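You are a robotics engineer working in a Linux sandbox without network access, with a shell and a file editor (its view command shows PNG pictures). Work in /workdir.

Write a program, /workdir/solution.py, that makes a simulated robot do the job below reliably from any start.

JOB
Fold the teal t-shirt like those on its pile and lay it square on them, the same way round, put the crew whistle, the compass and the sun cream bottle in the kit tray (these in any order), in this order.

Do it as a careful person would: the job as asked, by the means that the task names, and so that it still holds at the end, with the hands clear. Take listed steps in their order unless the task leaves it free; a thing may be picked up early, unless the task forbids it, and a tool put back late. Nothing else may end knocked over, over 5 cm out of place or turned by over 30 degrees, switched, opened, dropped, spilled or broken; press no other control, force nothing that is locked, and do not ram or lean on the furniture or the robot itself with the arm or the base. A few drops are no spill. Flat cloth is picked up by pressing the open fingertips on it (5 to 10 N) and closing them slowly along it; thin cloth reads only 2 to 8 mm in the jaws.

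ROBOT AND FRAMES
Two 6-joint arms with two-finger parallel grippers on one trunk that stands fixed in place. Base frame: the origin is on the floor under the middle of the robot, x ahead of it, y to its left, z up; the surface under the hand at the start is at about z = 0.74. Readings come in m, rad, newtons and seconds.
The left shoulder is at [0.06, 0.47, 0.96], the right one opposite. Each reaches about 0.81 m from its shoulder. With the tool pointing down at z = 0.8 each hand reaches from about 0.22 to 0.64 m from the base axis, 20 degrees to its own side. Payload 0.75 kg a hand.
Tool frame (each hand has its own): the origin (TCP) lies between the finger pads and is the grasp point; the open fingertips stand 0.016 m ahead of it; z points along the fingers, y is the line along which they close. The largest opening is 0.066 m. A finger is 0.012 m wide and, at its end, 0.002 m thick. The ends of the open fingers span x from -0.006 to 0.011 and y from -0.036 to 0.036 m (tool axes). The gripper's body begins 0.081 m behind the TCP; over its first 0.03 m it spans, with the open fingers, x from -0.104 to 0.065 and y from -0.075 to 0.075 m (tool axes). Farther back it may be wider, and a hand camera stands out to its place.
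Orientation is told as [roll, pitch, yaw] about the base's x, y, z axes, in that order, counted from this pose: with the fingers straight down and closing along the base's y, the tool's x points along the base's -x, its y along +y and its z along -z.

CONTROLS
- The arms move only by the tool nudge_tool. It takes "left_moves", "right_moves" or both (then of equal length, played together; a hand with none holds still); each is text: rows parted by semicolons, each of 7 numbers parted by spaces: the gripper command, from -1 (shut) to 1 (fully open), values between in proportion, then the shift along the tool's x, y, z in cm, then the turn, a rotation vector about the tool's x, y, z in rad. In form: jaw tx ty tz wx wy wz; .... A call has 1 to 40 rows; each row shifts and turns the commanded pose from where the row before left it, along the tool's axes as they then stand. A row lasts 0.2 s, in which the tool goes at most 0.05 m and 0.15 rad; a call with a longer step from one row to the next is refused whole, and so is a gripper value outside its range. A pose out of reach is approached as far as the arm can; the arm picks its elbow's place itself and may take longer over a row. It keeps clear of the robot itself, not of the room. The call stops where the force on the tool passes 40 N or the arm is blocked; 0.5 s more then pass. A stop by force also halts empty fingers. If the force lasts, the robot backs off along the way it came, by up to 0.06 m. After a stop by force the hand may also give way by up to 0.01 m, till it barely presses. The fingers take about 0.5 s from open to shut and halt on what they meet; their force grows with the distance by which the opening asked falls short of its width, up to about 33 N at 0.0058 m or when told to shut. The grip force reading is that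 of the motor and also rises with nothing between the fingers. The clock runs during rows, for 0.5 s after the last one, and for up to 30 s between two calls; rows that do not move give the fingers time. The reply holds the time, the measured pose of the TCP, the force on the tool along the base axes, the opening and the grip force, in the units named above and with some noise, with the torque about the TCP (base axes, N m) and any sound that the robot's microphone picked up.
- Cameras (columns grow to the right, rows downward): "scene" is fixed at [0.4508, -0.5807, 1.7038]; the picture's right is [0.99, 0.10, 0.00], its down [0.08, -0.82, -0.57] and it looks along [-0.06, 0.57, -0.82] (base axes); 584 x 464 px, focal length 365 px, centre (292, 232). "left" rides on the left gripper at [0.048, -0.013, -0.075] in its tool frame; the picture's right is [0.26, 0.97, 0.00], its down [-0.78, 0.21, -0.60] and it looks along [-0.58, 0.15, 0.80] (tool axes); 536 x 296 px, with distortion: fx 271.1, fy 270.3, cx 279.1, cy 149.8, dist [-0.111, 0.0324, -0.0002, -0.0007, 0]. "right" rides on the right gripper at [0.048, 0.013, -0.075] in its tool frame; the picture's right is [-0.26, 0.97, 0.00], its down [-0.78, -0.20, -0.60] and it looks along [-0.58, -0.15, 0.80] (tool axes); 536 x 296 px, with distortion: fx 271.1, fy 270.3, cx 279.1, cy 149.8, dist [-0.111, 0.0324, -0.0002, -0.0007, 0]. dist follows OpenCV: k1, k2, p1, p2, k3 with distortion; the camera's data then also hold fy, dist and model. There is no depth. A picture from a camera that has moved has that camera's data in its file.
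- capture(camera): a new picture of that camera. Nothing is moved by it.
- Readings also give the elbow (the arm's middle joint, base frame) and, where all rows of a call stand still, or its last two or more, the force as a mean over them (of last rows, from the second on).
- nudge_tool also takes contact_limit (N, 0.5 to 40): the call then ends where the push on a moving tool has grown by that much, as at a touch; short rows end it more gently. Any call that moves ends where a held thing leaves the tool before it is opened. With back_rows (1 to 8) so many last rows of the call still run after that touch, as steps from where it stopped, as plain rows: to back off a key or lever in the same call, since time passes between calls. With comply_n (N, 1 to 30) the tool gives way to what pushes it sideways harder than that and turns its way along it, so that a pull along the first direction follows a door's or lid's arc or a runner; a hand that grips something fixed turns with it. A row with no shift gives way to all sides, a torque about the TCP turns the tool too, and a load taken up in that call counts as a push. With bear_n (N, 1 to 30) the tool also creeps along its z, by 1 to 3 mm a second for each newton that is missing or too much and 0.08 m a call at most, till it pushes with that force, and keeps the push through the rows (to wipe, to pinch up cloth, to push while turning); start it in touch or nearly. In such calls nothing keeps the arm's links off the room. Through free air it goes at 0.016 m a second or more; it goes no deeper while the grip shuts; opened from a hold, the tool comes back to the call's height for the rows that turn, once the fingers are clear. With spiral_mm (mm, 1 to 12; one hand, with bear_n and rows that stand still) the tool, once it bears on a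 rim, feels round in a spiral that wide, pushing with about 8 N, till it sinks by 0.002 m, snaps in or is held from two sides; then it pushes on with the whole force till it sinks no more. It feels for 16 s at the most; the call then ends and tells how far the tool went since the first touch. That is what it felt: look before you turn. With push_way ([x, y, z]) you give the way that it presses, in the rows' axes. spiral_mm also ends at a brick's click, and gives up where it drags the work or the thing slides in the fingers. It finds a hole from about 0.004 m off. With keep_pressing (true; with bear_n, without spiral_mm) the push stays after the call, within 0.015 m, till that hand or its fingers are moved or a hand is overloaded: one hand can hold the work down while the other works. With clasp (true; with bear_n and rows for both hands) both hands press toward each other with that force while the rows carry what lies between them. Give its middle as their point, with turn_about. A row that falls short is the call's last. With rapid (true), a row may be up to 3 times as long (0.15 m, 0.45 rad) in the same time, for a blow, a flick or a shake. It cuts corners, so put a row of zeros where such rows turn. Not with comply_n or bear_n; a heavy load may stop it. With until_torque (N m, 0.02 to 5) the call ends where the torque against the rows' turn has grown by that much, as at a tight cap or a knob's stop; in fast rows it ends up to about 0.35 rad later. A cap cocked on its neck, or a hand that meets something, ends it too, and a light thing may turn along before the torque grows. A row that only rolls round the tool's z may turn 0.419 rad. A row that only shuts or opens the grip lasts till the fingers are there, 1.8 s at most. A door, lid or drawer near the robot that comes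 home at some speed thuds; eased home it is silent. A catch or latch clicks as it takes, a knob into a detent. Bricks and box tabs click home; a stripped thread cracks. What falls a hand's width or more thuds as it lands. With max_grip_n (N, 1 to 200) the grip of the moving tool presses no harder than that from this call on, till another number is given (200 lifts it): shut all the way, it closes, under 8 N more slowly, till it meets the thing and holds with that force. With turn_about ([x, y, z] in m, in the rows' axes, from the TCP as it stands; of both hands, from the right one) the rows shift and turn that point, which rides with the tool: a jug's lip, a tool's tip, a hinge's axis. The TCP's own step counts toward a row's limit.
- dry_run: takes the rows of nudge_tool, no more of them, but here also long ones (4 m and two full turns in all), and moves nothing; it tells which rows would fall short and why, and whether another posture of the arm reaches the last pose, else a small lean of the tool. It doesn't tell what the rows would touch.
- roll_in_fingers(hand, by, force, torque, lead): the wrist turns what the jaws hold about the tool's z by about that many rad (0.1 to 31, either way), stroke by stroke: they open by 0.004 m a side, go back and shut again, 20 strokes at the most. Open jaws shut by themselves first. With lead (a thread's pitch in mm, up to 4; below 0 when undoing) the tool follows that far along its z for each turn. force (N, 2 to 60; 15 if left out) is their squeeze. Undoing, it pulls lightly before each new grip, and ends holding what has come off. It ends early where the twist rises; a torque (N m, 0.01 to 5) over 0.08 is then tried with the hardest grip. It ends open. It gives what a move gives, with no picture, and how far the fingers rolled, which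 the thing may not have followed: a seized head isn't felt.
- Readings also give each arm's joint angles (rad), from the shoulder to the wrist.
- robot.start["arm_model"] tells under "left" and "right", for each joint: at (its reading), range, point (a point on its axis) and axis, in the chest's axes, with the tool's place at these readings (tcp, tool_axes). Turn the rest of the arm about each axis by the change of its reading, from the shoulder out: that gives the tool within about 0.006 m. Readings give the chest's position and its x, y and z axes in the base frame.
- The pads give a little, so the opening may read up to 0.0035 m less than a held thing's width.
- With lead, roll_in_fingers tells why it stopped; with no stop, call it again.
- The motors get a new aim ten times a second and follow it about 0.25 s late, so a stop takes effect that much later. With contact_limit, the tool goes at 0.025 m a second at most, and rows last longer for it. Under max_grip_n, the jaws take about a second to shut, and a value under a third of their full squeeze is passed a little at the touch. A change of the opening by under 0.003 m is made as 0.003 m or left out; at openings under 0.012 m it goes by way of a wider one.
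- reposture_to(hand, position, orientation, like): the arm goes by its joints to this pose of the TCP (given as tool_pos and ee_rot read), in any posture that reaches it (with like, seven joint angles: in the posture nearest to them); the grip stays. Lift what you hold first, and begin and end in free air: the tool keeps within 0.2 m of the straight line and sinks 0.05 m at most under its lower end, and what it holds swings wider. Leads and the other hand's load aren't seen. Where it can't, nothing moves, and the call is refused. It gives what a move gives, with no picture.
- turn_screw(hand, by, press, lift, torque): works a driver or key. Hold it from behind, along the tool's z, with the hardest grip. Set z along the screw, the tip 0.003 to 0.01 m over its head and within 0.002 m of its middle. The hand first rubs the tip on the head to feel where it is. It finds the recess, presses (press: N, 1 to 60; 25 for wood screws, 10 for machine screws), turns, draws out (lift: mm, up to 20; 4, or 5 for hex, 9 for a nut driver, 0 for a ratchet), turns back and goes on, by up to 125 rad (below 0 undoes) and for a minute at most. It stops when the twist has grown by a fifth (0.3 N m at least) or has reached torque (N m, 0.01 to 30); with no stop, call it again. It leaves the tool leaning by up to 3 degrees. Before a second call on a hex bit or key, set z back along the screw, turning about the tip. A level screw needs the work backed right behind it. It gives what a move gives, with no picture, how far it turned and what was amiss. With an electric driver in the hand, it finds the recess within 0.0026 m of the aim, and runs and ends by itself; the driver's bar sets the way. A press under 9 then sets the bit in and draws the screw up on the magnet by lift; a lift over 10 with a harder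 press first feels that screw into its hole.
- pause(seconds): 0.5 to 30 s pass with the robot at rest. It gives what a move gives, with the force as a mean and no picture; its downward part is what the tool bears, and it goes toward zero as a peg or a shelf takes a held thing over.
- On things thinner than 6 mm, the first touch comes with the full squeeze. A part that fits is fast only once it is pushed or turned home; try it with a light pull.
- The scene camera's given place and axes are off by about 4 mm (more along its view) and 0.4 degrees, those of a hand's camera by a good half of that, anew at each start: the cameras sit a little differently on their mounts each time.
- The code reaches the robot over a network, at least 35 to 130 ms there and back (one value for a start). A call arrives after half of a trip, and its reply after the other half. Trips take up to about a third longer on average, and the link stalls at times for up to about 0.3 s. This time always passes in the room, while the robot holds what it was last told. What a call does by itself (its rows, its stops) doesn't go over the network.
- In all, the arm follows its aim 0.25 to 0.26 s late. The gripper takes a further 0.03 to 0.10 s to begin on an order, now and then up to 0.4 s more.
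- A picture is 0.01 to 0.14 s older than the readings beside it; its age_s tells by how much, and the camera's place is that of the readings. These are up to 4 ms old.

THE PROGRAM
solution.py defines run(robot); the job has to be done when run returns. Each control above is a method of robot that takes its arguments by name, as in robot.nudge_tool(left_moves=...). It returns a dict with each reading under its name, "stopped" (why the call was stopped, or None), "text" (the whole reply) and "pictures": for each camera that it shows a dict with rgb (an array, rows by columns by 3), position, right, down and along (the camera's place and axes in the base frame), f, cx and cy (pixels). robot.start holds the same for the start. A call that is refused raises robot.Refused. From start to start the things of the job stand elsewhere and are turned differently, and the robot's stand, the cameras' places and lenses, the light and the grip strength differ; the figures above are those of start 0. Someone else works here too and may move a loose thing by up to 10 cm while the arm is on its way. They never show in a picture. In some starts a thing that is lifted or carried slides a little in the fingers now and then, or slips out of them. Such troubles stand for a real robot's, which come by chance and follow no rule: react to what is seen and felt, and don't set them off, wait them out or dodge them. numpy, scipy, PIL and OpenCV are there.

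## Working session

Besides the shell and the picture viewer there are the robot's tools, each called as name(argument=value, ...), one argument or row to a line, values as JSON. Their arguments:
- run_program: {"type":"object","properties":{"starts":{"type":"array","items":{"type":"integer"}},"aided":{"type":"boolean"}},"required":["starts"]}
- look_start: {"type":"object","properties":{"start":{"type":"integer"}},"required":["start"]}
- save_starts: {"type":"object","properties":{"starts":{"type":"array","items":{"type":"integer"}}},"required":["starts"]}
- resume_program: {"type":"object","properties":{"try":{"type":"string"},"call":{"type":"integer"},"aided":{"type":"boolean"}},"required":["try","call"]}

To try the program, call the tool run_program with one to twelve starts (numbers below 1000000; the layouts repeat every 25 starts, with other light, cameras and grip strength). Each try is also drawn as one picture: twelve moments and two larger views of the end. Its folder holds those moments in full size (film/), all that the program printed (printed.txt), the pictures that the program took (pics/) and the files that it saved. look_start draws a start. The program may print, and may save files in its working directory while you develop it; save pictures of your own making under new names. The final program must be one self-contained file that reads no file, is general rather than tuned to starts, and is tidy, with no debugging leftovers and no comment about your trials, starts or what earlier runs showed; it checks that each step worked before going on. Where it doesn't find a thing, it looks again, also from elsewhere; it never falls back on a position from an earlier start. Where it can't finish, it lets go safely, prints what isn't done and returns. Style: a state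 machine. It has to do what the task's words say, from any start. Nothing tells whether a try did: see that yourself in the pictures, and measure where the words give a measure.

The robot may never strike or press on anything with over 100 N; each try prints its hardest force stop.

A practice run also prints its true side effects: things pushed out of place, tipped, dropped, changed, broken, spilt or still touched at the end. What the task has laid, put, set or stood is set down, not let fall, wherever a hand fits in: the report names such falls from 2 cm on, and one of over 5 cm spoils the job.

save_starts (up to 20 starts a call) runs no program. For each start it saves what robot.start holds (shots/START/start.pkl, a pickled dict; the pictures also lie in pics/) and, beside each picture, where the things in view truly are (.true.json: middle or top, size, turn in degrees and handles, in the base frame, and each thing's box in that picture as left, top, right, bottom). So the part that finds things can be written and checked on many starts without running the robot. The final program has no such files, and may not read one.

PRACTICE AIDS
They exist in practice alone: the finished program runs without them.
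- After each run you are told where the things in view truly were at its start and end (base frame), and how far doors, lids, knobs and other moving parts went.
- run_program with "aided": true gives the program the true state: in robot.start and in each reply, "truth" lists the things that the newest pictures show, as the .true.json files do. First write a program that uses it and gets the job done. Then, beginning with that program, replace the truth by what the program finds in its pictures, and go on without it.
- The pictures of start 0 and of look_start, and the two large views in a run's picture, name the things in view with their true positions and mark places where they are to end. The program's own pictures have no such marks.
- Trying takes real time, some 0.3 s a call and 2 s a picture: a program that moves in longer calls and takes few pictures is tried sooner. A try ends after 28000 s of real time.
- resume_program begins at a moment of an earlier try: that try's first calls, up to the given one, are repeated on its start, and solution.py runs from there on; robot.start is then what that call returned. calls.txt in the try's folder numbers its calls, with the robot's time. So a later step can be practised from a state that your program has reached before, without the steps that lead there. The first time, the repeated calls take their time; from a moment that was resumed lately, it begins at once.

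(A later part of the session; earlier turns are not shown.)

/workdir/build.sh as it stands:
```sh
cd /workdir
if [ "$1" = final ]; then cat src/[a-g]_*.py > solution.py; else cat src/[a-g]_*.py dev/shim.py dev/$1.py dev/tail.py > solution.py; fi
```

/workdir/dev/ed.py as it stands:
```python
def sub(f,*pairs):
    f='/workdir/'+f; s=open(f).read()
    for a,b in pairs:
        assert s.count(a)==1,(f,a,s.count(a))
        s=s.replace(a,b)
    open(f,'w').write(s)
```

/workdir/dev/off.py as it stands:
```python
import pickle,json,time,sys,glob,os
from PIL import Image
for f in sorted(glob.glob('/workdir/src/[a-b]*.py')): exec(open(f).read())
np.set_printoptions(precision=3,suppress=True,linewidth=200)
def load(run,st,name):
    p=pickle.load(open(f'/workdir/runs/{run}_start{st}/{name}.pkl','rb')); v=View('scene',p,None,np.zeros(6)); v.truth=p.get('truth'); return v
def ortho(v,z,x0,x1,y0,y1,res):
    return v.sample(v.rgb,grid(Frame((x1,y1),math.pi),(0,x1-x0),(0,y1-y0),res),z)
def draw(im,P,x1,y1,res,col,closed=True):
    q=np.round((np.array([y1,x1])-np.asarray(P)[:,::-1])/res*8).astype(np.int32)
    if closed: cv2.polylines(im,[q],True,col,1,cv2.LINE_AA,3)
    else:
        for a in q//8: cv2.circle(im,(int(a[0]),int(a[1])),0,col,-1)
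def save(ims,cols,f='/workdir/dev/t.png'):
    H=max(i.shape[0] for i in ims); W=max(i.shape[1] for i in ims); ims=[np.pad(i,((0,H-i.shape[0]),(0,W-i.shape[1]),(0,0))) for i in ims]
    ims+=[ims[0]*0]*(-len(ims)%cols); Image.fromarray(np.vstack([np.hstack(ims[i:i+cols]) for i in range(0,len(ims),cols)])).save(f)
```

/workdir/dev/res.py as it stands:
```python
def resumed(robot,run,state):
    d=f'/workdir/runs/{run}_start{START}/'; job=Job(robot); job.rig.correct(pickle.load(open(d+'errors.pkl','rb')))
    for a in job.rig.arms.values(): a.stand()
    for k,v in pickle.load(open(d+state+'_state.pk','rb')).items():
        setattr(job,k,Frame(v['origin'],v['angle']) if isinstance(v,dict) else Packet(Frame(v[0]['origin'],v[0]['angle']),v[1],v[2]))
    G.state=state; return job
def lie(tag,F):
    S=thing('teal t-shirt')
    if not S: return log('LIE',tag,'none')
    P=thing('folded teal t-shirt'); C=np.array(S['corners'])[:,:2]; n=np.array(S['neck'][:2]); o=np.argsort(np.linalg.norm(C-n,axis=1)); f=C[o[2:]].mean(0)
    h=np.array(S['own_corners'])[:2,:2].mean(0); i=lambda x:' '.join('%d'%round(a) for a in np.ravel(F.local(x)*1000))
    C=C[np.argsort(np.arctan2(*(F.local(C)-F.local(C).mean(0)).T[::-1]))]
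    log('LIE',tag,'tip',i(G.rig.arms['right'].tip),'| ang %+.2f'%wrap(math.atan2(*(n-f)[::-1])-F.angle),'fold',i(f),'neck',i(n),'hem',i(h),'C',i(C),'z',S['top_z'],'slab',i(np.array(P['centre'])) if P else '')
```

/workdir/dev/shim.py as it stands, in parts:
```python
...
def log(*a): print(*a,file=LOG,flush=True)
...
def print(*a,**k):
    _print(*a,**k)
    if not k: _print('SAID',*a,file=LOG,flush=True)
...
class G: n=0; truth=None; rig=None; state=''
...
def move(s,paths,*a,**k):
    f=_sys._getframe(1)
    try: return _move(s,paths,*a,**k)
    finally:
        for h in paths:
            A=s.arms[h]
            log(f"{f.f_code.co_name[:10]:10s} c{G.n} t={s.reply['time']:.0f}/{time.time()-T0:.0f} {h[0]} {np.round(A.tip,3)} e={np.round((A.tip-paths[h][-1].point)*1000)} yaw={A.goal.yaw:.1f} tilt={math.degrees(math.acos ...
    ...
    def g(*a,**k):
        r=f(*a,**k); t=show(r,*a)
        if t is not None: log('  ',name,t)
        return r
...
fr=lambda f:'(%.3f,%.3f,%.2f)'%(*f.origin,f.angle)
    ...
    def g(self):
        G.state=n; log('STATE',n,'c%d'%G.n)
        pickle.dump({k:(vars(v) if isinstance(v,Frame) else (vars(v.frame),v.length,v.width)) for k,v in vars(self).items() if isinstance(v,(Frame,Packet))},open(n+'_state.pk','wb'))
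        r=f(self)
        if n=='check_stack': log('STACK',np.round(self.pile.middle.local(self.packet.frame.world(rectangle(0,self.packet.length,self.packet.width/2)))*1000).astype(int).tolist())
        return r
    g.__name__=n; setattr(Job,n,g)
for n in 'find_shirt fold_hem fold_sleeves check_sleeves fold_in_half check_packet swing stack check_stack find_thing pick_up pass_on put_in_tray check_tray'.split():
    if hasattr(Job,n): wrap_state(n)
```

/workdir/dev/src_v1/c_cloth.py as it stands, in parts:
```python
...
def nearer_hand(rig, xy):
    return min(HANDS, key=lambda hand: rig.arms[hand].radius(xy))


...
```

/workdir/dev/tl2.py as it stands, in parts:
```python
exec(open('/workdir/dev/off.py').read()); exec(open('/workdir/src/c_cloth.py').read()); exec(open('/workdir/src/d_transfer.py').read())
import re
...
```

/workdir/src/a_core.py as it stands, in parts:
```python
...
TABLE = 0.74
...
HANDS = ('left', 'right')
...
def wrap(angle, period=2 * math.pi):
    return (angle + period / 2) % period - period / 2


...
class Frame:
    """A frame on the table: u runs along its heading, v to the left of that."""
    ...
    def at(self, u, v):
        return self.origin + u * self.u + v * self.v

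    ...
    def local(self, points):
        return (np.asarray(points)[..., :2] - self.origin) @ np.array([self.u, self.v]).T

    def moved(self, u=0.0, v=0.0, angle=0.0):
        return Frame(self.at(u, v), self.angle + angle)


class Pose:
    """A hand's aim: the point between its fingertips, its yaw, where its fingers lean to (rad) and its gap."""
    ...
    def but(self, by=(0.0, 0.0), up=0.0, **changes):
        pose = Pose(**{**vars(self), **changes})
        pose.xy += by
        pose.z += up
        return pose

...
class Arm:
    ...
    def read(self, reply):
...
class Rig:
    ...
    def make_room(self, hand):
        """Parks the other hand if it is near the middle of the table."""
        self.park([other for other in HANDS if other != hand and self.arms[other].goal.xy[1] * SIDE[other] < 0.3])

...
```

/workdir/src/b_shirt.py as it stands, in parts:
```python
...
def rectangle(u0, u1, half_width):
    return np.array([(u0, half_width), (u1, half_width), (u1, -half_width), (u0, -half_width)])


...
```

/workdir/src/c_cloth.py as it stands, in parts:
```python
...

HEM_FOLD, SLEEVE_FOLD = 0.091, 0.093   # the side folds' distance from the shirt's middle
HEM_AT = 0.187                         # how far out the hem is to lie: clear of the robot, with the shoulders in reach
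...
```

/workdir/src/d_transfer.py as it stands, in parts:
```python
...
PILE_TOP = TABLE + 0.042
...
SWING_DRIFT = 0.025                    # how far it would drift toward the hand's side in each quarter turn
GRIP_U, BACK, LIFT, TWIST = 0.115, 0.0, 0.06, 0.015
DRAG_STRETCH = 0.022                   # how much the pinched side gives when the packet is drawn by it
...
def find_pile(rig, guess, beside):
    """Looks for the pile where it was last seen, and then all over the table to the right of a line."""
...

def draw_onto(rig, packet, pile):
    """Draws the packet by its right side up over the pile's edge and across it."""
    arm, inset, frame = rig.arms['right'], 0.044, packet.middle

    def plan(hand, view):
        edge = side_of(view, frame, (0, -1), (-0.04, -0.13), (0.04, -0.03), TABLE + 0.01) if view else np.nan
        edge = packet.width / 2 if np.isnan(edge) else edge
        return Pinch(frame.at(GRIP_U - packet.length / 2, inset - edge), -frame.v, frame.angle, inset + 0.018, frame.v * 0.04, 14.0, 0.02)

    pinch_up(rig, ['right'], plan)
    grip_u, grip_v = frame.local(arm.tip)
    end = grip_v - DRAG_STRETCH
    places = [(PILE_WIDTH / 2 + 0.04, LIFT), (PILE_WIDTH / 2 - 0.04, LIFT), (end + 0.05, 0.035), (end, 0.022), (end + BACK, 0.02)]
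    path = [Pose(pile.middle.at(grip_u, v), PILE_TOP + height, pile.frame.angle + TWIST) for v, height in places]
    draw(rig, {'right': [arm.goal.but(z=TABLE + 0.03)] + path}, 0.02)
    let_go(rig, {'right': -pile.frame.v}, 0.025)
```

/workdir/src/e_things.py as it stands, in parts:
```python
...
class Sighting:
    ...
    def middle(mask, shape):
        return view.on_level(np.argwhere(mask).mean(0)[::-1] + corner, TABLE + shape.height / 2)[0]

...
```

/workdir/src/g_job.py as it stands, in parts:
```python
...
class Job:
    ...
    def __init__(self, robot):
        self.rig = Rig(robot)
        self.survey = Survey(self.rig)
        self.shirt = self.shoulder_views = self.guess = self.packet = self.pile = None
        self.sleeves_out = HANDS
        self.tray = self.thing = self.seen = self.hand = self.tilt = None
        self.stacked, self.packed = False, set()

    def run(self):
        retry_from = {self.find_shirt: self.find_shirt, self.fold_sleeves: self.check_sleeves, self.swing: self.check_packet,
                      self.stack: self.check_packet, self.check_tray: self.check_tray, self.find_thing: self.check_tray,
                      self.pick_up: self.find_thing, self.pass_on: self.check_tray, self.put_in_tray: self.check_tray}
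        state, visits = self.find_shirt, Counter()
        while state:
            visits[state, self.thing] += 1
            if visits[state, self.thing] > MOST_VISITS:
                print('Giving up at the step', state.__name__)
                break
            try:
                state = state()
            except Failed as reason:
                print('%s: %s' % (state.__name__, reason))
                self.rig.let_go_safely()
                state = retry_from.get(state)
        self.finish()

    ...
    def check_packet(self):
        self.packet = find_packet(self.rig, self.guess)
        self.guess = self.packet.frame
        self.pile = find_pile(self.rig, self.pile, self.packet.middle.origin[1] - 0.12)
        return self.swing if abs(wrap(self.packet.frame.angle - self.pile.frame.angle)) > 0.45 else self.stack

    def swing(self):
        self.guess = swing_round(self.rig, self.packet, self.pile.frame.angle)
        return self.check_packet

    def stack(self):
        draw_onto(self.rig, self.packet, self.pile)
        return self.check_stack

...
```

run_program(
  starts=[205,206,207,209,211,212,213,214,215,216,217,219],
  aided=true,
)

```text
start 205: the program ran to its end; ended at 262 s after 152 calls; force stops 0; side effects: none; picture: runs/032_start205/film.png
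truly, at the start (base frame, m): teal t-shirt middle [0.461, 0.05, 0.742], its own corners (two of the hem, then the upper outer ends) [[0.229, -0.117, 0.742], [0.23, 0.216, 0.742], [0.576, 0.302, 0.743], [0.576, -0.203, 0.743]], the middle of its top edge [0.664, 0.05, 0.742], 100% lying open; crew whistle middle [0.578, 0.361, 0.75], turned -48.0 degrees; kit tray top [0.316, 0.346, 0.744], turned -89.0 degrees; compass middle [0.392, 0.502, 0.749], turned 116.0 degrees; sun cream bottle middle [0.645, -0.343, 0.783], turned -10.0 degrees; kit tray middle [0.316, 0.346, 0.757], turned -89.0 degrees; folded teal t-shirt middle [0.357, -0.295, 0.771], turned -99.0 degrees; folded teal t-shirt middle [0.355, -0.297, 0.75], turned -101.0 degrees
truly, at the end (base frame, m): teal t-shirt middle [0.352, -0.294, 0.794], its own corners (two of the hem, then the upper outer ends) [[0.433, -0.28, 0.791], [0.423, -0.326, 0.79], [0.392, -0.294, 0.787], [0.372, -0.355, 0.796]], the middle of its top edge [0.466, -0.319, 0.783], 28% lying open; crew whistle middle [0.342, 0.311, 0.754], turned 0.0 degrees; kit tray top [0.316, 0.346, 0.744], turned -89.0 degrees; compass middle [0.334, 0.373, 0.753], turned 27.0 degrees; sun cream bottle middle [0.279, 0.346, 0.787], turned 1.0 degrees; kit tray middle [0.316, 0.346, 0.757], turned -89.0 degrees; folded teal t-shirt middle [0.357, -0.297, 0.771], turned -99.0 degrees; folded teal t-shirt middle [0.355, -0.297, 0.75], turned -101.0 degrees
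The job is done.

start 206: the program ran to its end; ended at 289 s after 153 calls; force stops 0; side effects: none; picture: runs/032_start206/film.png
truly, at the start (base frame, m): teal t-shirt middle [0.461, 0.05, 0.742], its own corners (two of the hem, then the upper outer ends) [[0.229, -0.117, 0.742], [0.23, 0.216, 0.742], [0.576, 0.302, 0.743], [0.576, -0.203, 0.743]], the middle of its top edge [0.664, 0.05, 0.742], 100% lying open; crew whistle middle [0.445, 0.542, 0.75], turned -91.0 degrees; kit tray top [0.394, 0.361, 0.744], turned -84.0 degrees; compass middle [0.28, 0.527, 0.749], turned -58.0 degrees; sun cream bottle middle [0.636, -0.304, 0.783], turned -4.0 degrees; kit tray middle [0.394, 0.361, 0.757], turned -84.0 degrees; folded teal t-shirt middle [0.357, -0.309, 0.771], turned -97.0 degrees; folded teal t-shirt middle [0.355, -0.312, 0.75], turned -99.0 degrees
truly, at the end (base frame, m): teal t-shirt middle [0.352, -0.314, 0.794], its own corners (two of the hem, then the upper outer ends) [[0.438, -0.3, 0.794], [0.43, -0.343, 0.791], [0.399, -0.279, 0.792], [0.348, -0.309, 0.793]], the middle of its top edge [0.465, -0.321, 0.783], 26% lying open; crew whistle middle [0.426, 0.322, 0.754], turned 2.0 degrees; kit tray top [0.394, 0.36, 0.744], turned -84.0 degrees; compass middle [0.415, 0.384, 0.753], turned -141.0 degrees; sun cream bottle middle [0.359, 0.354, 0.787], turned 5.0 degrees; kit tray middle [0.394, 0.36, 0.757], turned -84.0 degrees; folded teal t-shirt middle [0.357, -0.309, 0.771], turned -97.0 degrees; folded teal t-shirt middle [0.355, -0.312, 0.75], turned -99.0 degrees
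The job is done.

start 207: the program ran to its end; ended at 254 s after 147 calls; force stops 0; side effects: none; picture: runs/032_start207/film.png
truly, at the start (base frame, m): teal t-shirt middle [0.461, 0.05, 0.742], its own corners (two of the hem, then the upper outer ends) [[0.229, -0.117, 0.742], [0.23, 0.216, 0.742], [0.576, 0.302, 0.743], [0.576, -0.203, 0.743]], the middle of its top edge [0.664, 0.05, 0.742], 100% lying open; crew whistle middle [0.577, 0.355, 0.75], turned -175.0 degrees; kit tray top [0.316, 0.36, 0.744], turned -91.0 degrees; compass middle [0.41, 0.532, 0.749], turned 24.0 degrees; sun cream bottle middle [0.609, -0.262, 0.783], turned -82.0 degrees; kit tray middle [0.316, 0.36, 0.757], turned -91.0 degrees; folded teal t-shirt middle [0.353, -0.32, 0.771], turned -83.0 degrees; folded teal t-shirt middle [0.353, -0.313, 0.75], turned -86.0 degrees
truly, at the end (base frame, m): teal t-shirt middle [0.35, -0.324, 0.795], its own corners (two of the hem, then the upper outer ends) [[0.442, -0.288, 0.794], [0.448, -0.331, 0.795], [0.386, -0.349, 0.795], [0.371, -0.374, 0.796]], the middle of its top edge [0.454, -0.324, 0.791], 26% lying open; crew whistle middle [0.332, 0.323, 0.754], turned 176.0 degrees; kit tray top [0.316, 0.36, 0.744], turned -91.0 degrees; compass middle [0.335, 0.392, 0.753], turned -66.0 degrees; sun cream bottle middle [0.279, 0.364, 0.787], turned 2.0 degrees; kit tray middle [0.316, 0.36, 0.757], turned -91.0 degrees; folded teal t-shirt middle [0.354, -0.323, 0.771], turned -83.0 degrees; folded teal t-shirt middle [0.353, -0.313, 0.75], turned -86.0 degrees
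The job is done.

start 209: the program ran to its end; ended at 281 s after 156 calls; force stops 0; side effects: none; picture: runs/032_start209/film.png
truly, at the start (base frame, m): teal t-shirt middle [0.461, 0.05, 0.742], its own corners (two of the hem, then the upper outer ends) [[0.229, -0.117, 0.742], [0.23, 0.216, 0.742], [0.576, 0.302, 0.743], [0.576, -0.203, 0.743]], the middle of its top edge [0.664, 0.05, 0.742], 100% lying open; crew whistle middle [0.267, 0.516, 0.75], turned -11.0 degrees; kit tray top [0.363, 0.368, 0.744], turned -123.0 degrees; compass middle [0.333, 0.638, 0.749], turned 39.0 degrees; sun cream bottle middle [0.577, -0.355, 0.783], turned 83.0 degrees; kit tray middle [0.363, 0.368, 0.757], turned -123.0 degrees; folded teal t-shirt middle [0.352, -0.295, 0.771], turned -100.0 degrees; folded teal t-shirt middle [0.35, -0.296, 0.75], turned -103.0 degrees
truly, at the end (base frame, m): teal t-shirt middle [0.354, -0.291, 0.795], its own corners (two of the hem, then the upper outer ends) [[0.44, -0.285, 0.791], [0.428, -0.329, 0.793], [0.401, -0.263, 0.798], [0.364, -0.353, 0.795]], the middle of its top edge [0.455, -0.329, 0.79], 27% lying open; crew whistle middle [0.363, 0.325, 0.754], turned -36.0 degrees; kit tray top [0.363, 0.368, 0.744], turned -123.0 degrees; compass middle [0.398, 0.383, 0.753], turned 94.0 degrees; sun cream bottle middle [0.335, 0.388, 0.787], turned -32.0 degrees; kit tray middle [0.363, 0.368, 0.757], turned -123.0 degrees; folded teal t-shirt middle [0.352, -0.295, 0.771], turned -100.0 degrees; folded teal t-shirt middle [0.35, -0.296, 0.75], turned -103.0 degrees
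The job is done.

start 211: the program ran to its end; ended at 268 s after 149 calls; force stops 0; side effects: none; picture: runs/032_start211/film.png
truly, at the start (base frame, m): teal t-shirt middle [0.461, 0.05, 0.742], its own corners (two of the hem, then the upper outer ends) [[0.229, -0.117, 0.742], [0.23, 0.216, 0.742], [0.576, 0.302, 0.743], [0.576, -0.203, 0.743]], the middle of its top edge [0.664, 0.05, 0.742], 100% lying open; crew whistle middle [0.504, 0.405, 0.75], turned -114.0 degrees; kit tray top [0.307, 0.371, 0.744], turned -94.0 degrees; compass middle [0.401, 0.532, 0.749], turned -59.0 degrees; sun cream bottle middle [0.62, -0.298, 0.783], turned 171.0 degrees; kit tray middle [0.307, 0.371, 0.757], turned -94.0 degrees; folded teal t-shirt middle [0.387, -0.32, 0.771], turned -92.0 degrees; folded teal t-shirt middle [0.385, -0.319, 0.75], turned -95.0 degrees
truly, at the end (base frame, m): teal t-shirt middle [0.385, -0.316, 0.794], its own corners (two of the hem, then the upper outer ends) [[0.473, -0.285, 0.791], [0.47, -0.347, 0.796], [0.413, -0.299, 0.786], [0.401, -0.356, 0.796]], the middle of its top edge [0.496, -0.339, 0.785], 28% lying open; crew whistle middle [0.331, 0.333, 0.754], turned 175.0 degrees; kit tray top [0.307, 0.371, 0.744], turned -94.0 degrees; compass middle [0.331, 0.398, 0.753], turned 26.0 degrees; sun cream bottle middle [0.269, 0.374, 0.787], turned 176.0 degrees; kit tray middle [0.307, 0.371, 0.757], turned -94.0 degrees; folded teal t-shirt middle [0.387, -0.321, 0.771], turned -92.0 degrees; folded teal t-shirt middle [0.385, -0.319, 0.75], turned -95.0 degrees
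The job is done.

start 212: the program ran to its end; ended at 260 s after 156 calls; force stops 0; side effects: none; picture: runs/032_start212/film.png
truly, at the start (base frame, m): teal t-shirt middle [0.461, 0.05, 0.742], its own corners (two of the hem, then the upper outer ends) [[0.23, -0.117, 0.742], [0.23, 0.216, 0.742], [0.576, 0.302, 0.743], [0.576, -0.202, 0.743]], the middle of its top edge [0.664, 0.05, 0.742], 100% lying open; crew whistle middle [0.47, 0.49, 0.75], turned 68.0 degrees; kit tray top [0.332, 0.372, 0.744], turned -15.0 degrees; compass middle [0.324, 0.584, 0.749], turned -53.0 degrees; sun cream bottle middle [0.564, -0.266, 0.783], turned -154.0 degrees; kit tray middle [0.332, 0.372, 0.757], turned -15.0 degrees; folded teal t-shirt middle [0.345, -0.293, 0.771], turned -90.0 degrees; folded teal t-shirt middle [0.344, -0.291, 0.75], turned -93.0 degrees
truly, at the end (base frame, m): teal t-shirt middle [0.343, -0.293, 0.795], its own corners (two of the hem, then the upper outer ends) [[0.432, -0.262, 0.792], [0.432, -0.312, 0.795], [0.377, -0.345, 0.792], [0.336, -0.306, 0.787]], the middle of its top edge [0.453, -0.302, 0.788], 26% lying open; crew whistle middle [0.347, 0.333, 0.754], turned -14.0 degrees; kit tray top [0.332, 0.372, 0.744], turned -15.0 degrees; compass middle [0.365, 0.399, 0.753], turned 22.0 degrees; sun cream bottle middle [0.298, 0.382, 0.787], turned 165.0 degrees; kit tray middle [0.332, 0.372, 0.757], turned -15.0 degrees; folded teal t-shirt middle [0.345, -0.296, 0.771], turned -90.0 degrees; folded teal t-shirt middle [0.344, -0.291, 0.75], turned -93.0 degrees
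The job is done.

start 213: the program ran to its end; ended at 290 s after 166 calls; force stops 0; side effects: none; picture: runs/032_start213/film.png
truly, at the start (base frame, m): teal t-shirt middle [0.461, 0.05, 0.742], its own corners (two of the hem, then the upper outer ends) [[0.23, -0.117, 0.742], [0.23, 0.216, 0.742], [0.576, 0.302, 0.743], [0.576, -0.202, 0.743]], the middle of its top edge [0.664, 0.05, 0.742], 100% lying open; crew whistle middle [0.334, 0.594, 0.75], turned 42.0 degrees; kit tray top [0.311, 0.379, 0.744], turned -75.0 degrees; compass middle [0.535, 0.376, 0.749], turned -84.0 degrees; sun cream bottle middle [0.542, -0.271, 0.783], turned 34.0 degrees; kit tray middle [0.311, 0.379, 0.757], turned -75.0 degrees; folded teal t-shirt middle [0.364, -0.298, 0.771], turned -81.0 degrees; folded teal t-shirt middle [0.364, -0.29, 0.75], turned -84.0 degrees
truly, at the end (base frame, m): teal t-shirt middle [0.364, -0.303, 0.794], its own corners (two of the hem, then the upper outer ends) [[0.444, -0.253, 0.794], [0.443, -0.302, 0.798], [0.413, -0.273, 0.79], [0.388, -0.335, 0.795]], the middle of its top edge [0.468, -0.275, 0.784], 27% lying open; crew whistle middle [0.343, 0.356, 0.754], turned 13.0 degrees; kit tray top [0.311, 0.379, 0.744], turned -75.0 degrees; compass middle [0.326, 0.416, 0.753], turned -158.0 degrees; sun cream bottle middle [0.277, 0.372, 0.787], turned 18.0 degrees; kit tray middle [0.311, 0.379, 0.757], turned -75.0 degrees; folded teal t-shirt middle [0.367, -0.313, 0.771], turned -81.0 degrees; folded teal t-shirt middle [0.365, -0.293, 0.75], turned -84.0 degrees
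pick_up: the fingers missed the whistle
The job is done.

start 214: the program ran to its end; ended at 281 s after 157 calls; force stops 0; side effects: none; picture: runs/032_start214/film.png
truly, at the start (base frame, m): teal t-shirt middle [0.461, 0.05, 0.742], its own corners (two of the hem, then the upper outer ends) [[0.229, -0.117, 0.742], [0.23, 0.216, 0.742], [0.576, 0.302, 0.743], [0.576, -0.203, 0.743]], the middle of its top edge [0.664, 0.05, 0.742], 100% lying open; crew whistle middle [0.401, 0.584, 0.75], turned 111.0 degrees; kit tray top [0.399, 0.366, 0.744], turned -89.0 degrees; compass middle [0.242, 0.535, 0.749], turned 64.0 degrees; sun cream bottle middle [0.536, -0.416, 0.783], turned -91.0 degrees; kit tray middle [0.399, 0.366, 0.757], turned -89.0 degrees; folded teal t-shirt middle [0.363, -0.288, 0.771], turned -93.0 degrees; folded teal t-shirt middle [0.361, -0.288, 0.75], turned -96.0 degrees
truly, at the end (base frame, m): teal t-shirt middle [0.366, -0.286, 0.797], its own corners (two of the hem, then the upper outer ends) [[0.446, -0.284, 0.791], [0.424, -0.333, 0.79], [0.412, -0.269, 0.791], [0.384, -0.34, 0.795]], the middle of its top edge [0.474, -0.317, 0.783], 26% lying open; crew whistle middle [0.419, 0.334, 0.754], turned 170.0 degrees; kit tray top [0.399, 0.366, 0.744], turned -89.0 degrees; compass middle [0.422, 0.399, 0.753], turned 130.0 degrees; sun cream bottle middle [0.365, 0.366, 0.787], turned 1.0 degrees; kit tray middle [0.399, 0.366, 0.757], turned -89.0 degrees; folded teal t-shirt middle [0.362, -0.29, 0.771], turned -94.0 degrees; folded teal t-shirt middle [0.361, -0.288, 0.75], turned -96.0 degrees
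The job is done.

start 215: the program ran to its end; ended at 265 s after 152 calls; force stops 0; side effects: none; picture: runs/032_start215/film.png
truly, at the start (base frame, m): teal t-shirt middle [0.461, 0.05, 0.742], its own corners (two of the hem, then the upper outer ends) [[0.229, -0.117, 0.742], [0.23, 0.216, 0.742], [0.576, 0.302, 0.743], [0.576, -0.203, 0.743]], the middle of its top edge [0.664, 0.05, 0.742], 100% lying open; crew whistle middle [0.426, 0.519, 0.75], turned 171.0 degrees; kit tray top [0.352, 0.353, 0.744], turned -72.0 degrees; compass middle [0.309, 0.632, 0.749], turned -23.0 degrees; sun cream bottle middle [0.545, -0.274, 0.783], turned -41.0 degrees; kit tray middle [0.352, 0.353, 0.757], turned -72.0 degrees; folded teal t-shirt middle [0.349, -0.297, 0.771], turned -85.0 degrees; folded teal t-shirt middle [0.349, -0.291, 0.75], turned -87.0 degrees
truly, at the end (base frame, m): teal t-shirt middle [0.348, -0.302, 0.796], its own corners (two of the hem, then the upper outer ends) [[0.433, -0.291, 0.795], [0.432, -0.323, 0.791], [0.38, -0.269, 0.791], [0.335, -0.312, 0.792]], the middle of its top edge [0.457, -0.301, 0.783], 25% lying open; crew whistle middle [0.39, 0.326, 0.754], turned -160.0 degrees; kit tray top [0.352, 0.353, 0.744], turned -72.0 degrees; compass middle [0.369, 0.383, 0.753], turned -98.0 degrees; sun cream bottle middle [0.319, 0.342, 0.787], turned 15.0 degrees; kit tray middle [0.352, 0.353, 0.757], turned -72.0 degrees; folded teal t-shirt middle [0.349, -0.297, 0.771], turned -85.0 degrees; folded teal t-shirt middle [0.349, -0.291, 0.75], turned -87.0 degrees
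The job is done.

start 216: the program ran to its end; ended at 262 s after 151 calls; force stops 0; side effects: none; picture: runs/032_start216/film.png
truly, at the start (base frame, m): teal t-shirt middle [0.461, 0.05, 0.742], its own corners (two of the hem, then the upper outer ends) [[0.23, -0.117, 0.742], [0.23, 0.216, 0.742], [0.576, 0.302, 0.743], [0.576, -0.202, 0.743]], the middle of its top edge [0.664, 0.05, 0.742], 100% lying open; crew whistle middle [0.445, 0.491, 0.75], turned 101.0 degrees; kit tray top [0.326, 0.359, 0.744], turned -89.0 degrees; compass middle [0.356, 0.562, 0.749], turned 14.0 degrees; sun cream bottle middle [0.609, -0.231, 0.783], turned -132.0 degrees; kit tray middle [0.326, 0.359, 0.757], turned -89.0 degrees; folded teal t-shirt middle [0.424, -0.339, 0.771], turned -75.0 degrees; folded teal t-shirt middle [0.423, -0.33, 0.75], turned -78.0 degrees
truly, at the end (base frame, m): teal t-shirt middle [0.422, -0.339, 0.795], its own corners (two of the hem, then the upper outer ends) [[0.506, -0.312, 0.797], [0.512, -0.344, 0.791], [0.454, -0.304, 0.79], [0.457, -0.383, 0.794]], the middle of its top edge [0.527, -0.315, 0.795], 25% lying open; crew whistle middle [0.343, 0.326, 0.754], turned -180.0 degrees; kit tray top [0.325, 0.359, 0.744], turned -89.0 degrees; compass middle [0.345, 0.384, 0.753], turned -76.0 degrees; sun cream bottle middle [0.287, 0.361, 0.787], turned -179.0 degrees; kit tray middle [0.325, 0.359, 0.757], turned -89.0 degrees; folded teal t-shirt middle [0.424, -0.339, 0.771], turned -75.0 degrees; folded teal t-shirt middle [0.423, -0.33, 0.75], turned -78.0 degrees
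The job is done.

start 217: the program ran to its end; ended at 281 s after 154 calls; force stops 0; side effects: none; picture: runs/032_start217/film.png
truly, at the start (base frame, m): teal t-shirt middle [0.461, 0.05, 0.742], its own corners (two of the hem, then the upper outer ends) [[0.229, -0.117, 0.742], [0.23, 0.216, 0.742], [0.576, 0.302, 0.743], [0.576, -0.203, 0.743]], the middle of its top edge [0.664, 0.05, 0.742], 100% lying open; crew whistle middle [0.526, 0.451, 0.75], turned 164.0 degrees; kit tray top [0.316, 0.355, 0.744], turned -83.0 degrees; compass middle [0.292, 0.576, 0.749], turned -165.0 degrees; sun cream bottle middle [0.54, -0.305, 0.783], turned -29.0 degrees; kit tray middle [0.316, 0.355, 0.757], turned -83.0 degrees; folded teal t-shirt middle [0.348, -0.291, 0.771], turned -93.0 degrees; folded teal t-shirt middle [0.347, -0.29, 0.75], turned -95.0 degrees
truly, at the end (base frame, m): teal t-shirt middle [0.359, -0.293, 0.794], its own corners (two of the hem, then the upper outer ends) [[0.444, -0.268, 0.792], [0.434, -0.332, 0.79], [0.38, -0.286, 0.786], [0.355, -0.301, 0.788]], the middle of its top edge [0.466, -0.304, 0.771], 27% lying open; crew whistle middle [0.34, 0.328, 0.754], turned -176.0 degrees; kit tray top [0.316, 0.355, 0.744], turned -83.0 degrees; compass middle [0.336, 0.386, 0.753], turned 109.0 degrees; sun cream bottle middle [0.277, 0.352, 0.787], turned 9.0 degrees; kit tray middle [0.316, 0.355, 0.757], turned -83.0 degrees; folded teal t-shirt middle [0.348, -0.293, 0.771], turned -93.0 degrees; folded teal t-shirt middle [0.347, -0.291, 0.75], turned -95.0 degrees
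The job is done.

start 219: the program ran to its end; ended at 262 s after 150 calls; force stops 0; side effects: none; picture: runs/032_start219/film.png
truly, at the start (base frame, m): teal t-shirt middle [0.461, 0.05, 0.742], its own corners (two of the hem, then the upper outer ends) [[0.229, -0.117, 0.742], [0.23, 0.216, 0.742], [0.576, 0.302, 0.743], [0.576, -0.203, 0.743]], the middle of its top edge [0.664, 0.05, 0.742], 100% lying open; crew whistle middle [0.378, 0.521, 0.75], turned -171.0 degrees; kit tray top [0.339, 0.381, 0.744], turned -110.0 degrees; compass middle [0.302, 0.588, 0.749], turned -1.0 degrees; sun cream bottle middle [0.699, -0.309, 0.783], turned -34.0 degrees; kit tray middle [0.339, 0.381, 0.757], turned -110.0 degrees; folded teal t-shirt middle [0.402, -0.342, 0.771], turned -106.0 degrees; folded teal t-shirt middle [0.401, -0.339, 0.75], turned -109.0 degrees
truly, at the end (base frame, m): teal t-shirt middle [0.401, -0.342, 0.795], its own corners (two of the hem, then the upper outer ends) [[0.496, -0.348, 0.792], [0.468, -0.403, 0.792], [0.43, -0.338, 0.786], [0.394, -0.364, 0.793]], the middle of its top edge [0.495, -0.394, 0.785], 27% lying open; crew whistle middle [0.346, 0.342, 0.754], turned 160.0 degrees; kit tray top [0.339, 0.381, 0.744], turned -110.0 degrees; compass middle [0.372, 0.407, 0.753], turned 69.0 degrees; sun cream bottle middle [0.303, 0.395, 0.787], turned -18.0 degrees; kit tray middle [0.339, 0.381, 0.757], turned -110.0 degrees; folded teal t-shirt middle [0.402, -0.342, 0.771], turned -106.0 degrees; folded teal t-shirt middle [0.401, -0.339, 0.75], turned -109.0 degrees
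The job is done.
```

```bash
cd /workdir; python dev/q.py 032; N=258 python dev/show.py 032 205,206,207,209,211,212,213,214,215,216,217,219 4 check_stack_r0:p:0.15:0.79; grep -c . runs/032_start*/log.txt >/dev/null; grep -h "!" runs/032_start*/log.txt | cut -c1-100 | sort | uniq -c | sort -rn | head -5
```

```text
205 l pile-0.16 hem_v +6 +9 +6 hem_u 181 | pre -49 354 +0.02 | top-0.08 neck 111 -5 hem 71 5 C -103 -72 99 -89 104 79 -100 99 z0.823 slab 0 -2
206 l pile-0.12 hem_v -5 -2 -3 hem_u 182 | pre -39 371 +0.00 | top+0.04 neck 109 1 hem 78 -3 C -95 -95 98 -98 104 66 -106 82 z0.820 slab 0 0
207 l pile+0.12 hem_v +6 +9 +15 hem_u 195 | pre 44 355 +0.06 | top-0.09 neck 99 -13 hem 92 2 C -93 -80 92 -86 106 91 -101 90 z0.822 slab 1 -3
209 l pile-0.17 hem_v -2 -1 +13 hem_u 176 | pre -52 370 +0.05 | top-0.21 neck 107 -16 hem 83 2 C -99 -58 96 -102 102 91 -79 110 z0.824 slab 0 0
211 l pile-0.03 hem_v +6 +10 +18 hem_u 186 | pre -44 380 -0.05 | top-0.14 neck 110 -14 hem 84 8 C -98 -74 95 -97 89 104 -93 106 z0.819 slab 0 -1
212 l pile+0.00 hem_v +7 +8 +14 hem_u 188 | pre 3 342 +0.04 | top-0.03 neck 108 -6 hem 87 9 C -90 -92 101 -79 85 102 -99 91 z0.826 slab 0 -3
213 l pile+0.16 hem_v -5 -4 +3 hem_u 184 | pre 27 357 +0.14 | top+0.07 neck 106 22 hem 81 23 C -91 -79 104 -69 90 106 -106 95 z0.819 slab 1 -15
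214 l pile-0.07 hem_v -15 -13 -5 hem_u 173 | pre -34 363 +0.06 | top-0.26 neck 114 -19 hem 74 -13 C -79 -55 83 -115 117 70 -62 115 z0.830 slab 0 0
215 l pile+0.09 hem_v -10 -7 -6 hem_u 184 | pre 29 335 +0.03 | top-0.08 neck 107 -13 hem 82 -17 C -86 -84 98 -93 98 80 -91 89 z0.826 slab 0 0
216 l pile+0.26 hem_v -15 -13 -9 hem_u 184 | pre 28 369 +0.08 | top-0.04 neck 106 -3 hem 85 -11 C -96 -82 103 -78 100 83 -87 90 z0.830 slab 0 0
217 l pile-0.05 hem_v +3 +7 +2 hem_u 177 | pre -16 343 +0.18 | top-0.04 neck 118 -5 hem 91 -2 C -78 -87 116 -93 99 96 -85 92 z0.824 slab 0 -2
219 l pile-0.28 hem_v +4 +6 +10 hem_u 180 | pre -151 409 -0.05 | top-0.21 neck 104 -24 hem 86 -10 C -99 -74 91 -100 103 88 -74 107 z0.824 slab 0 0
mean [ -2.   1.   5.  -9. 108.  -8. -92. -78.  98. -92. 100.  88. -90.  97. 824.]
std  [ 8.  8.  9. 10.  5. 11.  8. 12.  8. 12.  8. 12. 13. 10.  4.]
```

View /workdir/dev/t.png

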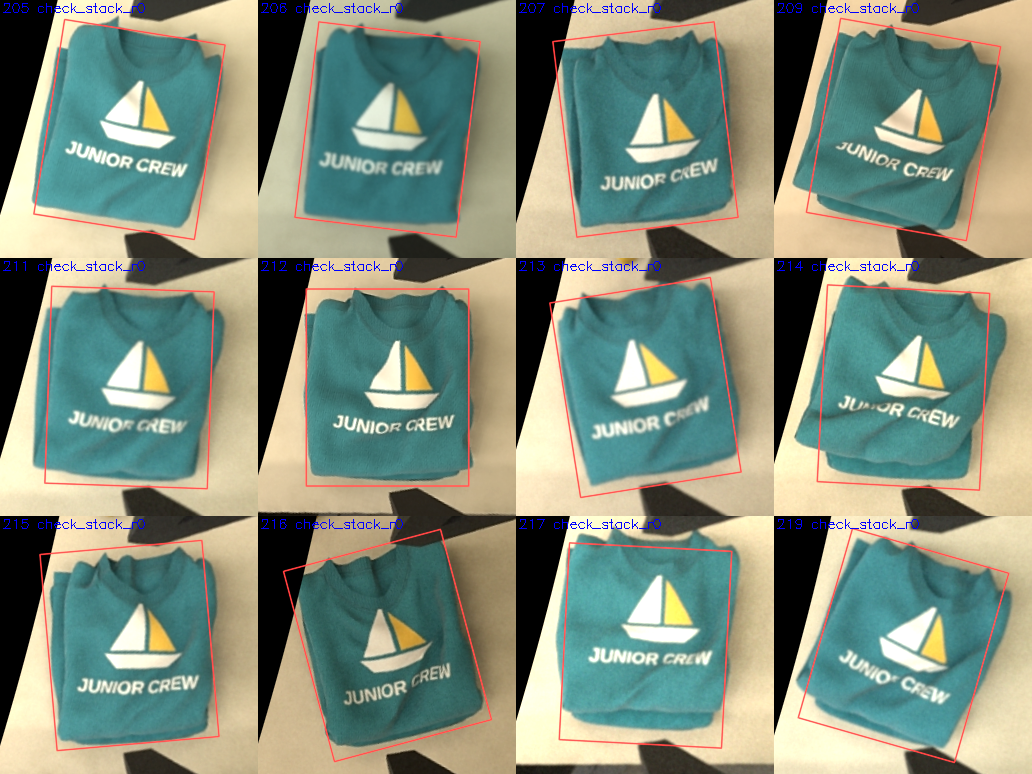

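```bash
cd /workdir && cat > dev/gr.py <<'E'
exec(open('/workdir/dev/off.py').read())
import re
def piles(T): return sorted([t for t in T if t['name']=='folded teal t-shirt' and 'centre' in t],key=lambda t:t['centre'][2])
def rigid(T,f):
    S=[t for t in T if t['name']=='teal t-shirt'][0]; C=f.local(np.array(S['corners'])); m=C.mean(0); C-=m; C=C[np.argsort(np.arctan2(C[:,1],C[:,0]))]
    N=rectangle(-0.097,0.097,0.092)[[3,2,1,0]]; return m,math.atan2((N[:,0]*C[:,1]-N[:,1]*C[:,0]).sum(),(N*C).sum()),f.local(np.array(S['centre']))
R=[]
for run in sys.argv[1].split(','):
  for d in sorted(glob.glob(f'/workdir/runs/{run}_start*')):
    st=d.split('start')[-1]; L=open(d+'/log.txt').read()
    if 'STATE check_stack' not in L: continue
    S=pickle.load(open(d+'/stack_state.pk','rb')); fr=lambda v:Frame(v[0]['origin'],v[0]['angle']).moved(u=v[1]/2); F=fr(S['pile']); K=fr(S['packet'])
    pics=re.findall(r'pic (\w+)',L.split('STATE stack')[0].split('STATE check_packet')[-1]); m0,a0,c0=rigid(load(run,st,pics[0]).truth,K); m1,a1,c1=rigid(load(run,st,'check_stack_r0').truth,F)
    tip=np.array(re.findall(r'press_and_ c\S+ \S+ r \[([^\]]*)\]',L.split('STATE stack')[1].split('STATE')[0])[-1].split(),float); g=K.local(tip)
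    i=lambda x:' '.join('%+d'%round(a) for a in np.ravel(x)*1000)
    print(st,'L,W',i(S['packet'][1:]),'y %.2f'%K.origin[1],'pre mid',i(m0),'cen',i(c0),'%+.2f'%a0,'grip',i(g),'| post mid',i(m1),'cen',i(c1),'%+.2f'%a1)
    R.append([g[0]-c0[0],g[0],a0,a1,m1[0],m1[1],g[1]])
np.save('/workdir/dev/gr.npy',R)
E
python dev/gr.py 030,032; N=230 python dev/show.py 032 205,206,207,209,211,212,213,214,215,216,217,219 6 check_packet_r0:c:0.15:0.755
```

```text
100 L,W +218 +183 y 0.10 pre mid -14 -3 cen -13 -6 +0.07 grip +16 -43 | post mid +5 +1 cen +3 -1 -0.09
101 L,W +221 +190 y 0.10 pre mid -8 -1 cen -6 -1 -0.01 grip +10 -47 | post mid +1 -2 cen +0 -3 -0.05
102 L,W +221 +188 y 0.13 pre mid -21 +4 cen -21 +1 -0.01 grip +6 -43 | post mid -15 -4 cen -16 -9 +0.02
104 L,W +219 +193 y 0.11 pre mid -13 -1 cen -11 -3 -0.02 grip +12 -51 | post mid +0 -3 cen -2 -6 -0.04
108 L,W +226 +180 y 0.12 pre mid -10 -2 cen -12 -3 -0.02 grip +6 -43 | post mid -6 -13 cen -12 -13 +0.02
110 L,W +217 +185 y 0.08 pre mid -13 +3 cen -12 -1 +0.03 grip +18 -48 | post mid +8 +5 cen +2 -3 -0.01
118 L,W +196 +187 y -0.08 pre mid -3 -4 cen -2 -5 +0.04 grip +24 -44 | post mid +8 -11 cen +2 -11 +0.08
119 L,W +218 +181 y 0.14 pre mid -19 -2 cen -16 -8 -0.03 grip +12 -38 | post mid -11 -10 cen -11 -13 -0.02
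120 L,W +224 +184 y -0.11 pre mid -12 +3 cen -14 +4 -0.01 grip +9 -43 | post mid -6 -3 cen -9 +1 -0.05
123 L,W +227 +194 y 0.11 pre mid -7 +0 cen -10 -1 +0.00 grip +8 -48 | post mid -1 -6 cen -6 -7 +0.03
205 L,W +231 +181 y 0.07 pre mid -5 -2 cen -11 -1 -0.00 grip +5 -40 | post mid -2 +2 cen -7 +0 -0.06
206 L,W +223 +173 y 0.07 pre mid -10 -7 cen -11 -4 -0.02 grip +9 -38 | post mid -1 -13 cen -5 -7 -0.04
207 L,W +217 +172 y 0.04 pre mid -9 +0 cen -13 -1 -0.01 grip +3 -40 | post mid +3 +2 cen -2 -2 +0.00
209 L,W +221 +184 y 0.08 pre mid -4 +1 cen -6 -3 +0.02 grip +25 -39 | post mid +9 +8 cen +6 +2 -0.11
211 L,W +220 +184 y 0.06 pre mid -14 +1 cen -13 -3 +0.06 grip +13 -39 | post mid -1 +8 cen -1 +4 -0.02
212 L,W +218 +186 y 0.06 pre mid -13 -3 cen -11 -3 +0.03 grip +13 -44 | post mid +0 +5 cen -1 +2 +0.09
213 L,W +219 +182 y 0.06 pre mid -18 +4 cen -15 +0 +0.03 grip +4 -43 | post mid -5 -3 cen -5 -6 +0.08
214 L,W +223 +190 y 0.08 pre mid -8 +1 cen -16 -4 -0.01 grip +27 -47 | post mid +15 +0 cen +4 +1 -0.22
215 L,W +221 +175 y 0.04 pre mid -6 +2 cen -8 +1 +0.02 grip +13 -40 | post mid +12 -2 cen +5 -5 -0.02
216 L,W +218 +182 y 0.03 pre mid -10 -2 cen -10 +0 +0.01 grip +15 -46 | post mid +8 +6 cen +1 +3 -0.01
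217 L,W +200 +187 y 0.08 pre mid -16 -7 cen -12 -7 +0.01 grip +11 -44 | post mid +3 +1 cen +1 -1 +0.02
219 L,W +214 +186 y 0.09 pre mid -12 +5 cen -16 +0 +0.03 grip +28 -42 | post mid +4 +6 cen -2 +1 -0.10
```

View /workdir/dev/t.png

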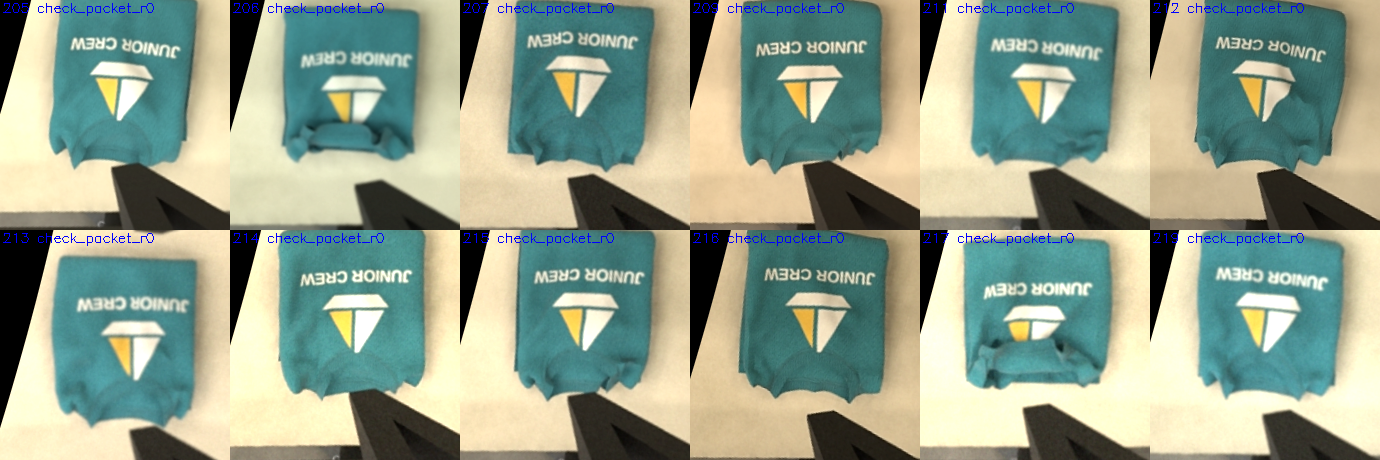

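```bash
cd /workdir && for s in 205 206 207 209 211 212 213 214 215 216 217 219; do echo -n "$s "; grep "measure_packet" runs/032_start$s/log.txt | awk '{print $2,$4,$7,$8,$9,$10}' | sed 's/check_packet_//' | grep -v "r1\|r3\|r4\|stack" | tr '\n' '|'; echo; done; grep "STATE swing" runs/032_start217/log.txt
```

```text
205 r0 L=0.236 [0.012 0.018] -0.08 |r2 L=0.221 [-0.003 0. ] 0.03|
206 r0 L=0.202 [ 0.014 -0.004] 0.01|r2 L=0.223 [-0.003 -0.005] -0.01 |
207 r0 L=0.223 [0.002 0.018] -0.06 |r2 L=0.217 [ 0.005 -0.012] 0.11|
209 r0 L=0.227 [0.01 0. ] 0.00|r2 L=0.221 [-0.001 0.013] -0.05 |
211 r0 L=0.227 [0.009 0.016] -0.06 |r2 L=0.220 [0.003 0.001] -0.02 |
212 r0 L=0.225 [0.012 0.026] -0.09 |r2 L=0.221 [-0.002 0.014] -0.04 |
213 r0 L=0.225 [ 0.011 -0.01 ]|r2 L=0.219 [0.006 0.001] 0.10 |
214 r0 L=0.236 [ 0.01 -0.005] 0.01|r2 L=0.220 [-0.001 0.008] 0.01 |
215 r0 L=0.229 [0.008 0.014] -0.04 |r2 L=0.221 [-0.004 0.008] -0.02 |
216 r0 L=0.225 [-0.002 0.011] -0.06 |r2 L=0.221 [-0.001 -0.007] 0.08 |
217 r0 L=0.204 [0.015 0.009] 0.00 |r2 L=0.221 [-0.001 0.004] -0.00 |
219 r0 L=0.222 [0.005 0.011] -0.05 |r2 L=0.214 [-0.004 0.001] 0.01 |
STATE swing c64
```

```bash
cd /workdir && python - <<'E'
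exec(open('/workdir/dev/ed.py').read())
sub('src/d_transfer.py',
('''def draw_onto(''','''def brush_collar(rig, packet):
    """Strokes the fingertips over the packet toward the neck, which lays down a collar that has curled back."""
    hand = rig.nearer_hand(packet.frame.at(packet.length, 0))
    rig.make_room(hand)
    stroke = [Pose(packet.frame.at(u, 0), TABLE + height, packet.frame.angle, gap=0.036)
              for u, height in ((0.08, 0.14), (0.08, 0.04), (0.16, 0.026), (0.25, 0.016), (0.26, 0.1))]
    rig.move({hand: [rig.arms[hand].goal.but(z=max(0.88, rig.arms[hand].goal.z))] + stroke[:1]})
    rig.move({hand: stroke[1:]}, step=0.02)


def draw_onto('''),
('GRIP_U, BACK, LIFT, TWIST = 0.115, 0.0, 0.06, 0.015','GRIP_U, BACK, LIFT, TWIST = 0.107, 0.01, 0.06, 0.0'),
('''    path = [Pose(pile.middle.at(grip_u, v), PILE_TOP + height, pile.frame.angle + TWIST) for v, height in places]''',
'''    twist = np.clip(13 * (grip_u - 0.008), -0.2, 0.2) + TWIST
    path = [Pose(pile.middle.at(grip_u - 0.005, v), PILE_TOP + height, pile.frame.angle + twist) for v, height in places]'''),
('(end + 0.05, 0.035)','(end + 0.05, LIFT - 0.025)'))
sub('src/c_cloth.py',('HEM_FOLD, SLEEVE_FOLD = 0.091, 0.093','HEM_FOLD, SLEEVE_FOLD = 0.092, 0.097'))
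sub('src/g_job.py',
('''        self.pile = find_pile(self.rig, self.pile, self.packet.middle.origin[1] - 0.12)
        return self.swing if abs(wrap(self.packet.frame.angle - self.pile.frame.angle)) > 0.45 else self.stack
''','''        self.pile = find_pile(self.rig, self.pile, self.packet.middle.origin[1] - 0.12)
        if abs(wrap(self.packet.frame.angle - self.pile.frame.angle)) > 0.45:
            return self.swing
        return self.brush_collar if self.packet.length < 0.214 and self.brushed < 2 else self.stack
'''),
('''    def stack(self):''','''    def brush_collar(self):
        self.brushed += 1
        brush_collar(self.rig, self.packet)
        return self.check_packet

    def stack(self):'''),
('self.sleeves_out = HANDS\n','self.sleeves_out, self.brushed = HANDS, 0\n'),
('''self.stack: self.check_packet, self.check_tray: self.check_tray, self.find_thing: self.check_tray,
                      self.pick_up''','''self.brush_collar: self.check_packet, self.stack: self.check_packet, self.check_tray: self.check_tray,
                      self.find_thing: self.check_tray, self.pick_up'''))
sub('dev/shim.py',('swing stack check_stack','swing brush_collar stack check_stack'))
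E
cat > dev/e18.py <<'E'
exec(open('/workdir/dev/res.py').read())
def run(robot):
    job=resumed(robot,'032','stack'); state=job.check_packet
    while state!=job.check_tray:
        state=state()
        if state!=job.check_packet: lie(G.state,job.pile.middle)
E
grep "STATE stack" runs/032_start217/log.txt; bash build.sh e18
```

```text
STATE stack c78
```

resume_program(
  try="032_start217",
  call=78,
  aided=true,
)

```text
start 217: the program ran to its end; ended at 199 s after 21 calls; force stops 0; side effects: none; picture: runs/033_start217/film.png
truly, at the start (base frame, m): teal t-shirt middle [0.461, 0.05, 0.742], its own corners (two of the hem, then the upper outer ends) [[0.229, -0.117, 0.742], [0.23, 0.216, 0.742], [0.576, 0.302, 0.743], [0.576, -0.203, 0.743]], the middle of its top edge [0.664, 0.05, 0.742], 100% lying open; crew whistle middle [0.526, 0.451, 0.75], turned 164.0 degrees; kit tray top [0.316, 0.355, 0.744], turned -83.0 degrees; compass middle [0.292, 0.576, 0.749], turned -165.0 degrees; sun cream bottle middle [0.54, -0.305, 0.783], turned -29.0 degrees; kit tray middle [0.316, 0.355, 0.757], turned -83.0 degrees; folded teal t-shirt middle [0.348, -0.291, 0.771], turned -93.0 degrees; folded teal t-shirt middle [0.347, -0.29, 0.75], turned -95.0 degrees
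truly, at the end (base frame, m): teal t-shirt middle [0.335, -0.293, 0.795], its own corners (two of the hem, then the upper outer ends) [[0.419, -0.264, 0.792], [0.413, -0.329, 0.791], [0.359, -0.286, 0.786], [0.334, -0.298, 0.787]], the middle of its top edge [0.449, -0.298, 0.786], 27% lying open; crew whistle middle [0.526, 0.451, 0.75], turned 164.0 degrees; kit tray top [0.316, 0.355, 0.744], turned -83.0 degrees; compass middle [0.292, 0.576, 0.749], turned -165.0 degrees; sun cream bottle middle [0.54, -0.305, 0.783], turned -29.0 degrees; kit tray middle [0.316, 0.355, 0.757], turned -83.0 degrees; folded teal t-shirt middle [0.348, -0.298, 0.771], turned -91.0 degrees
```

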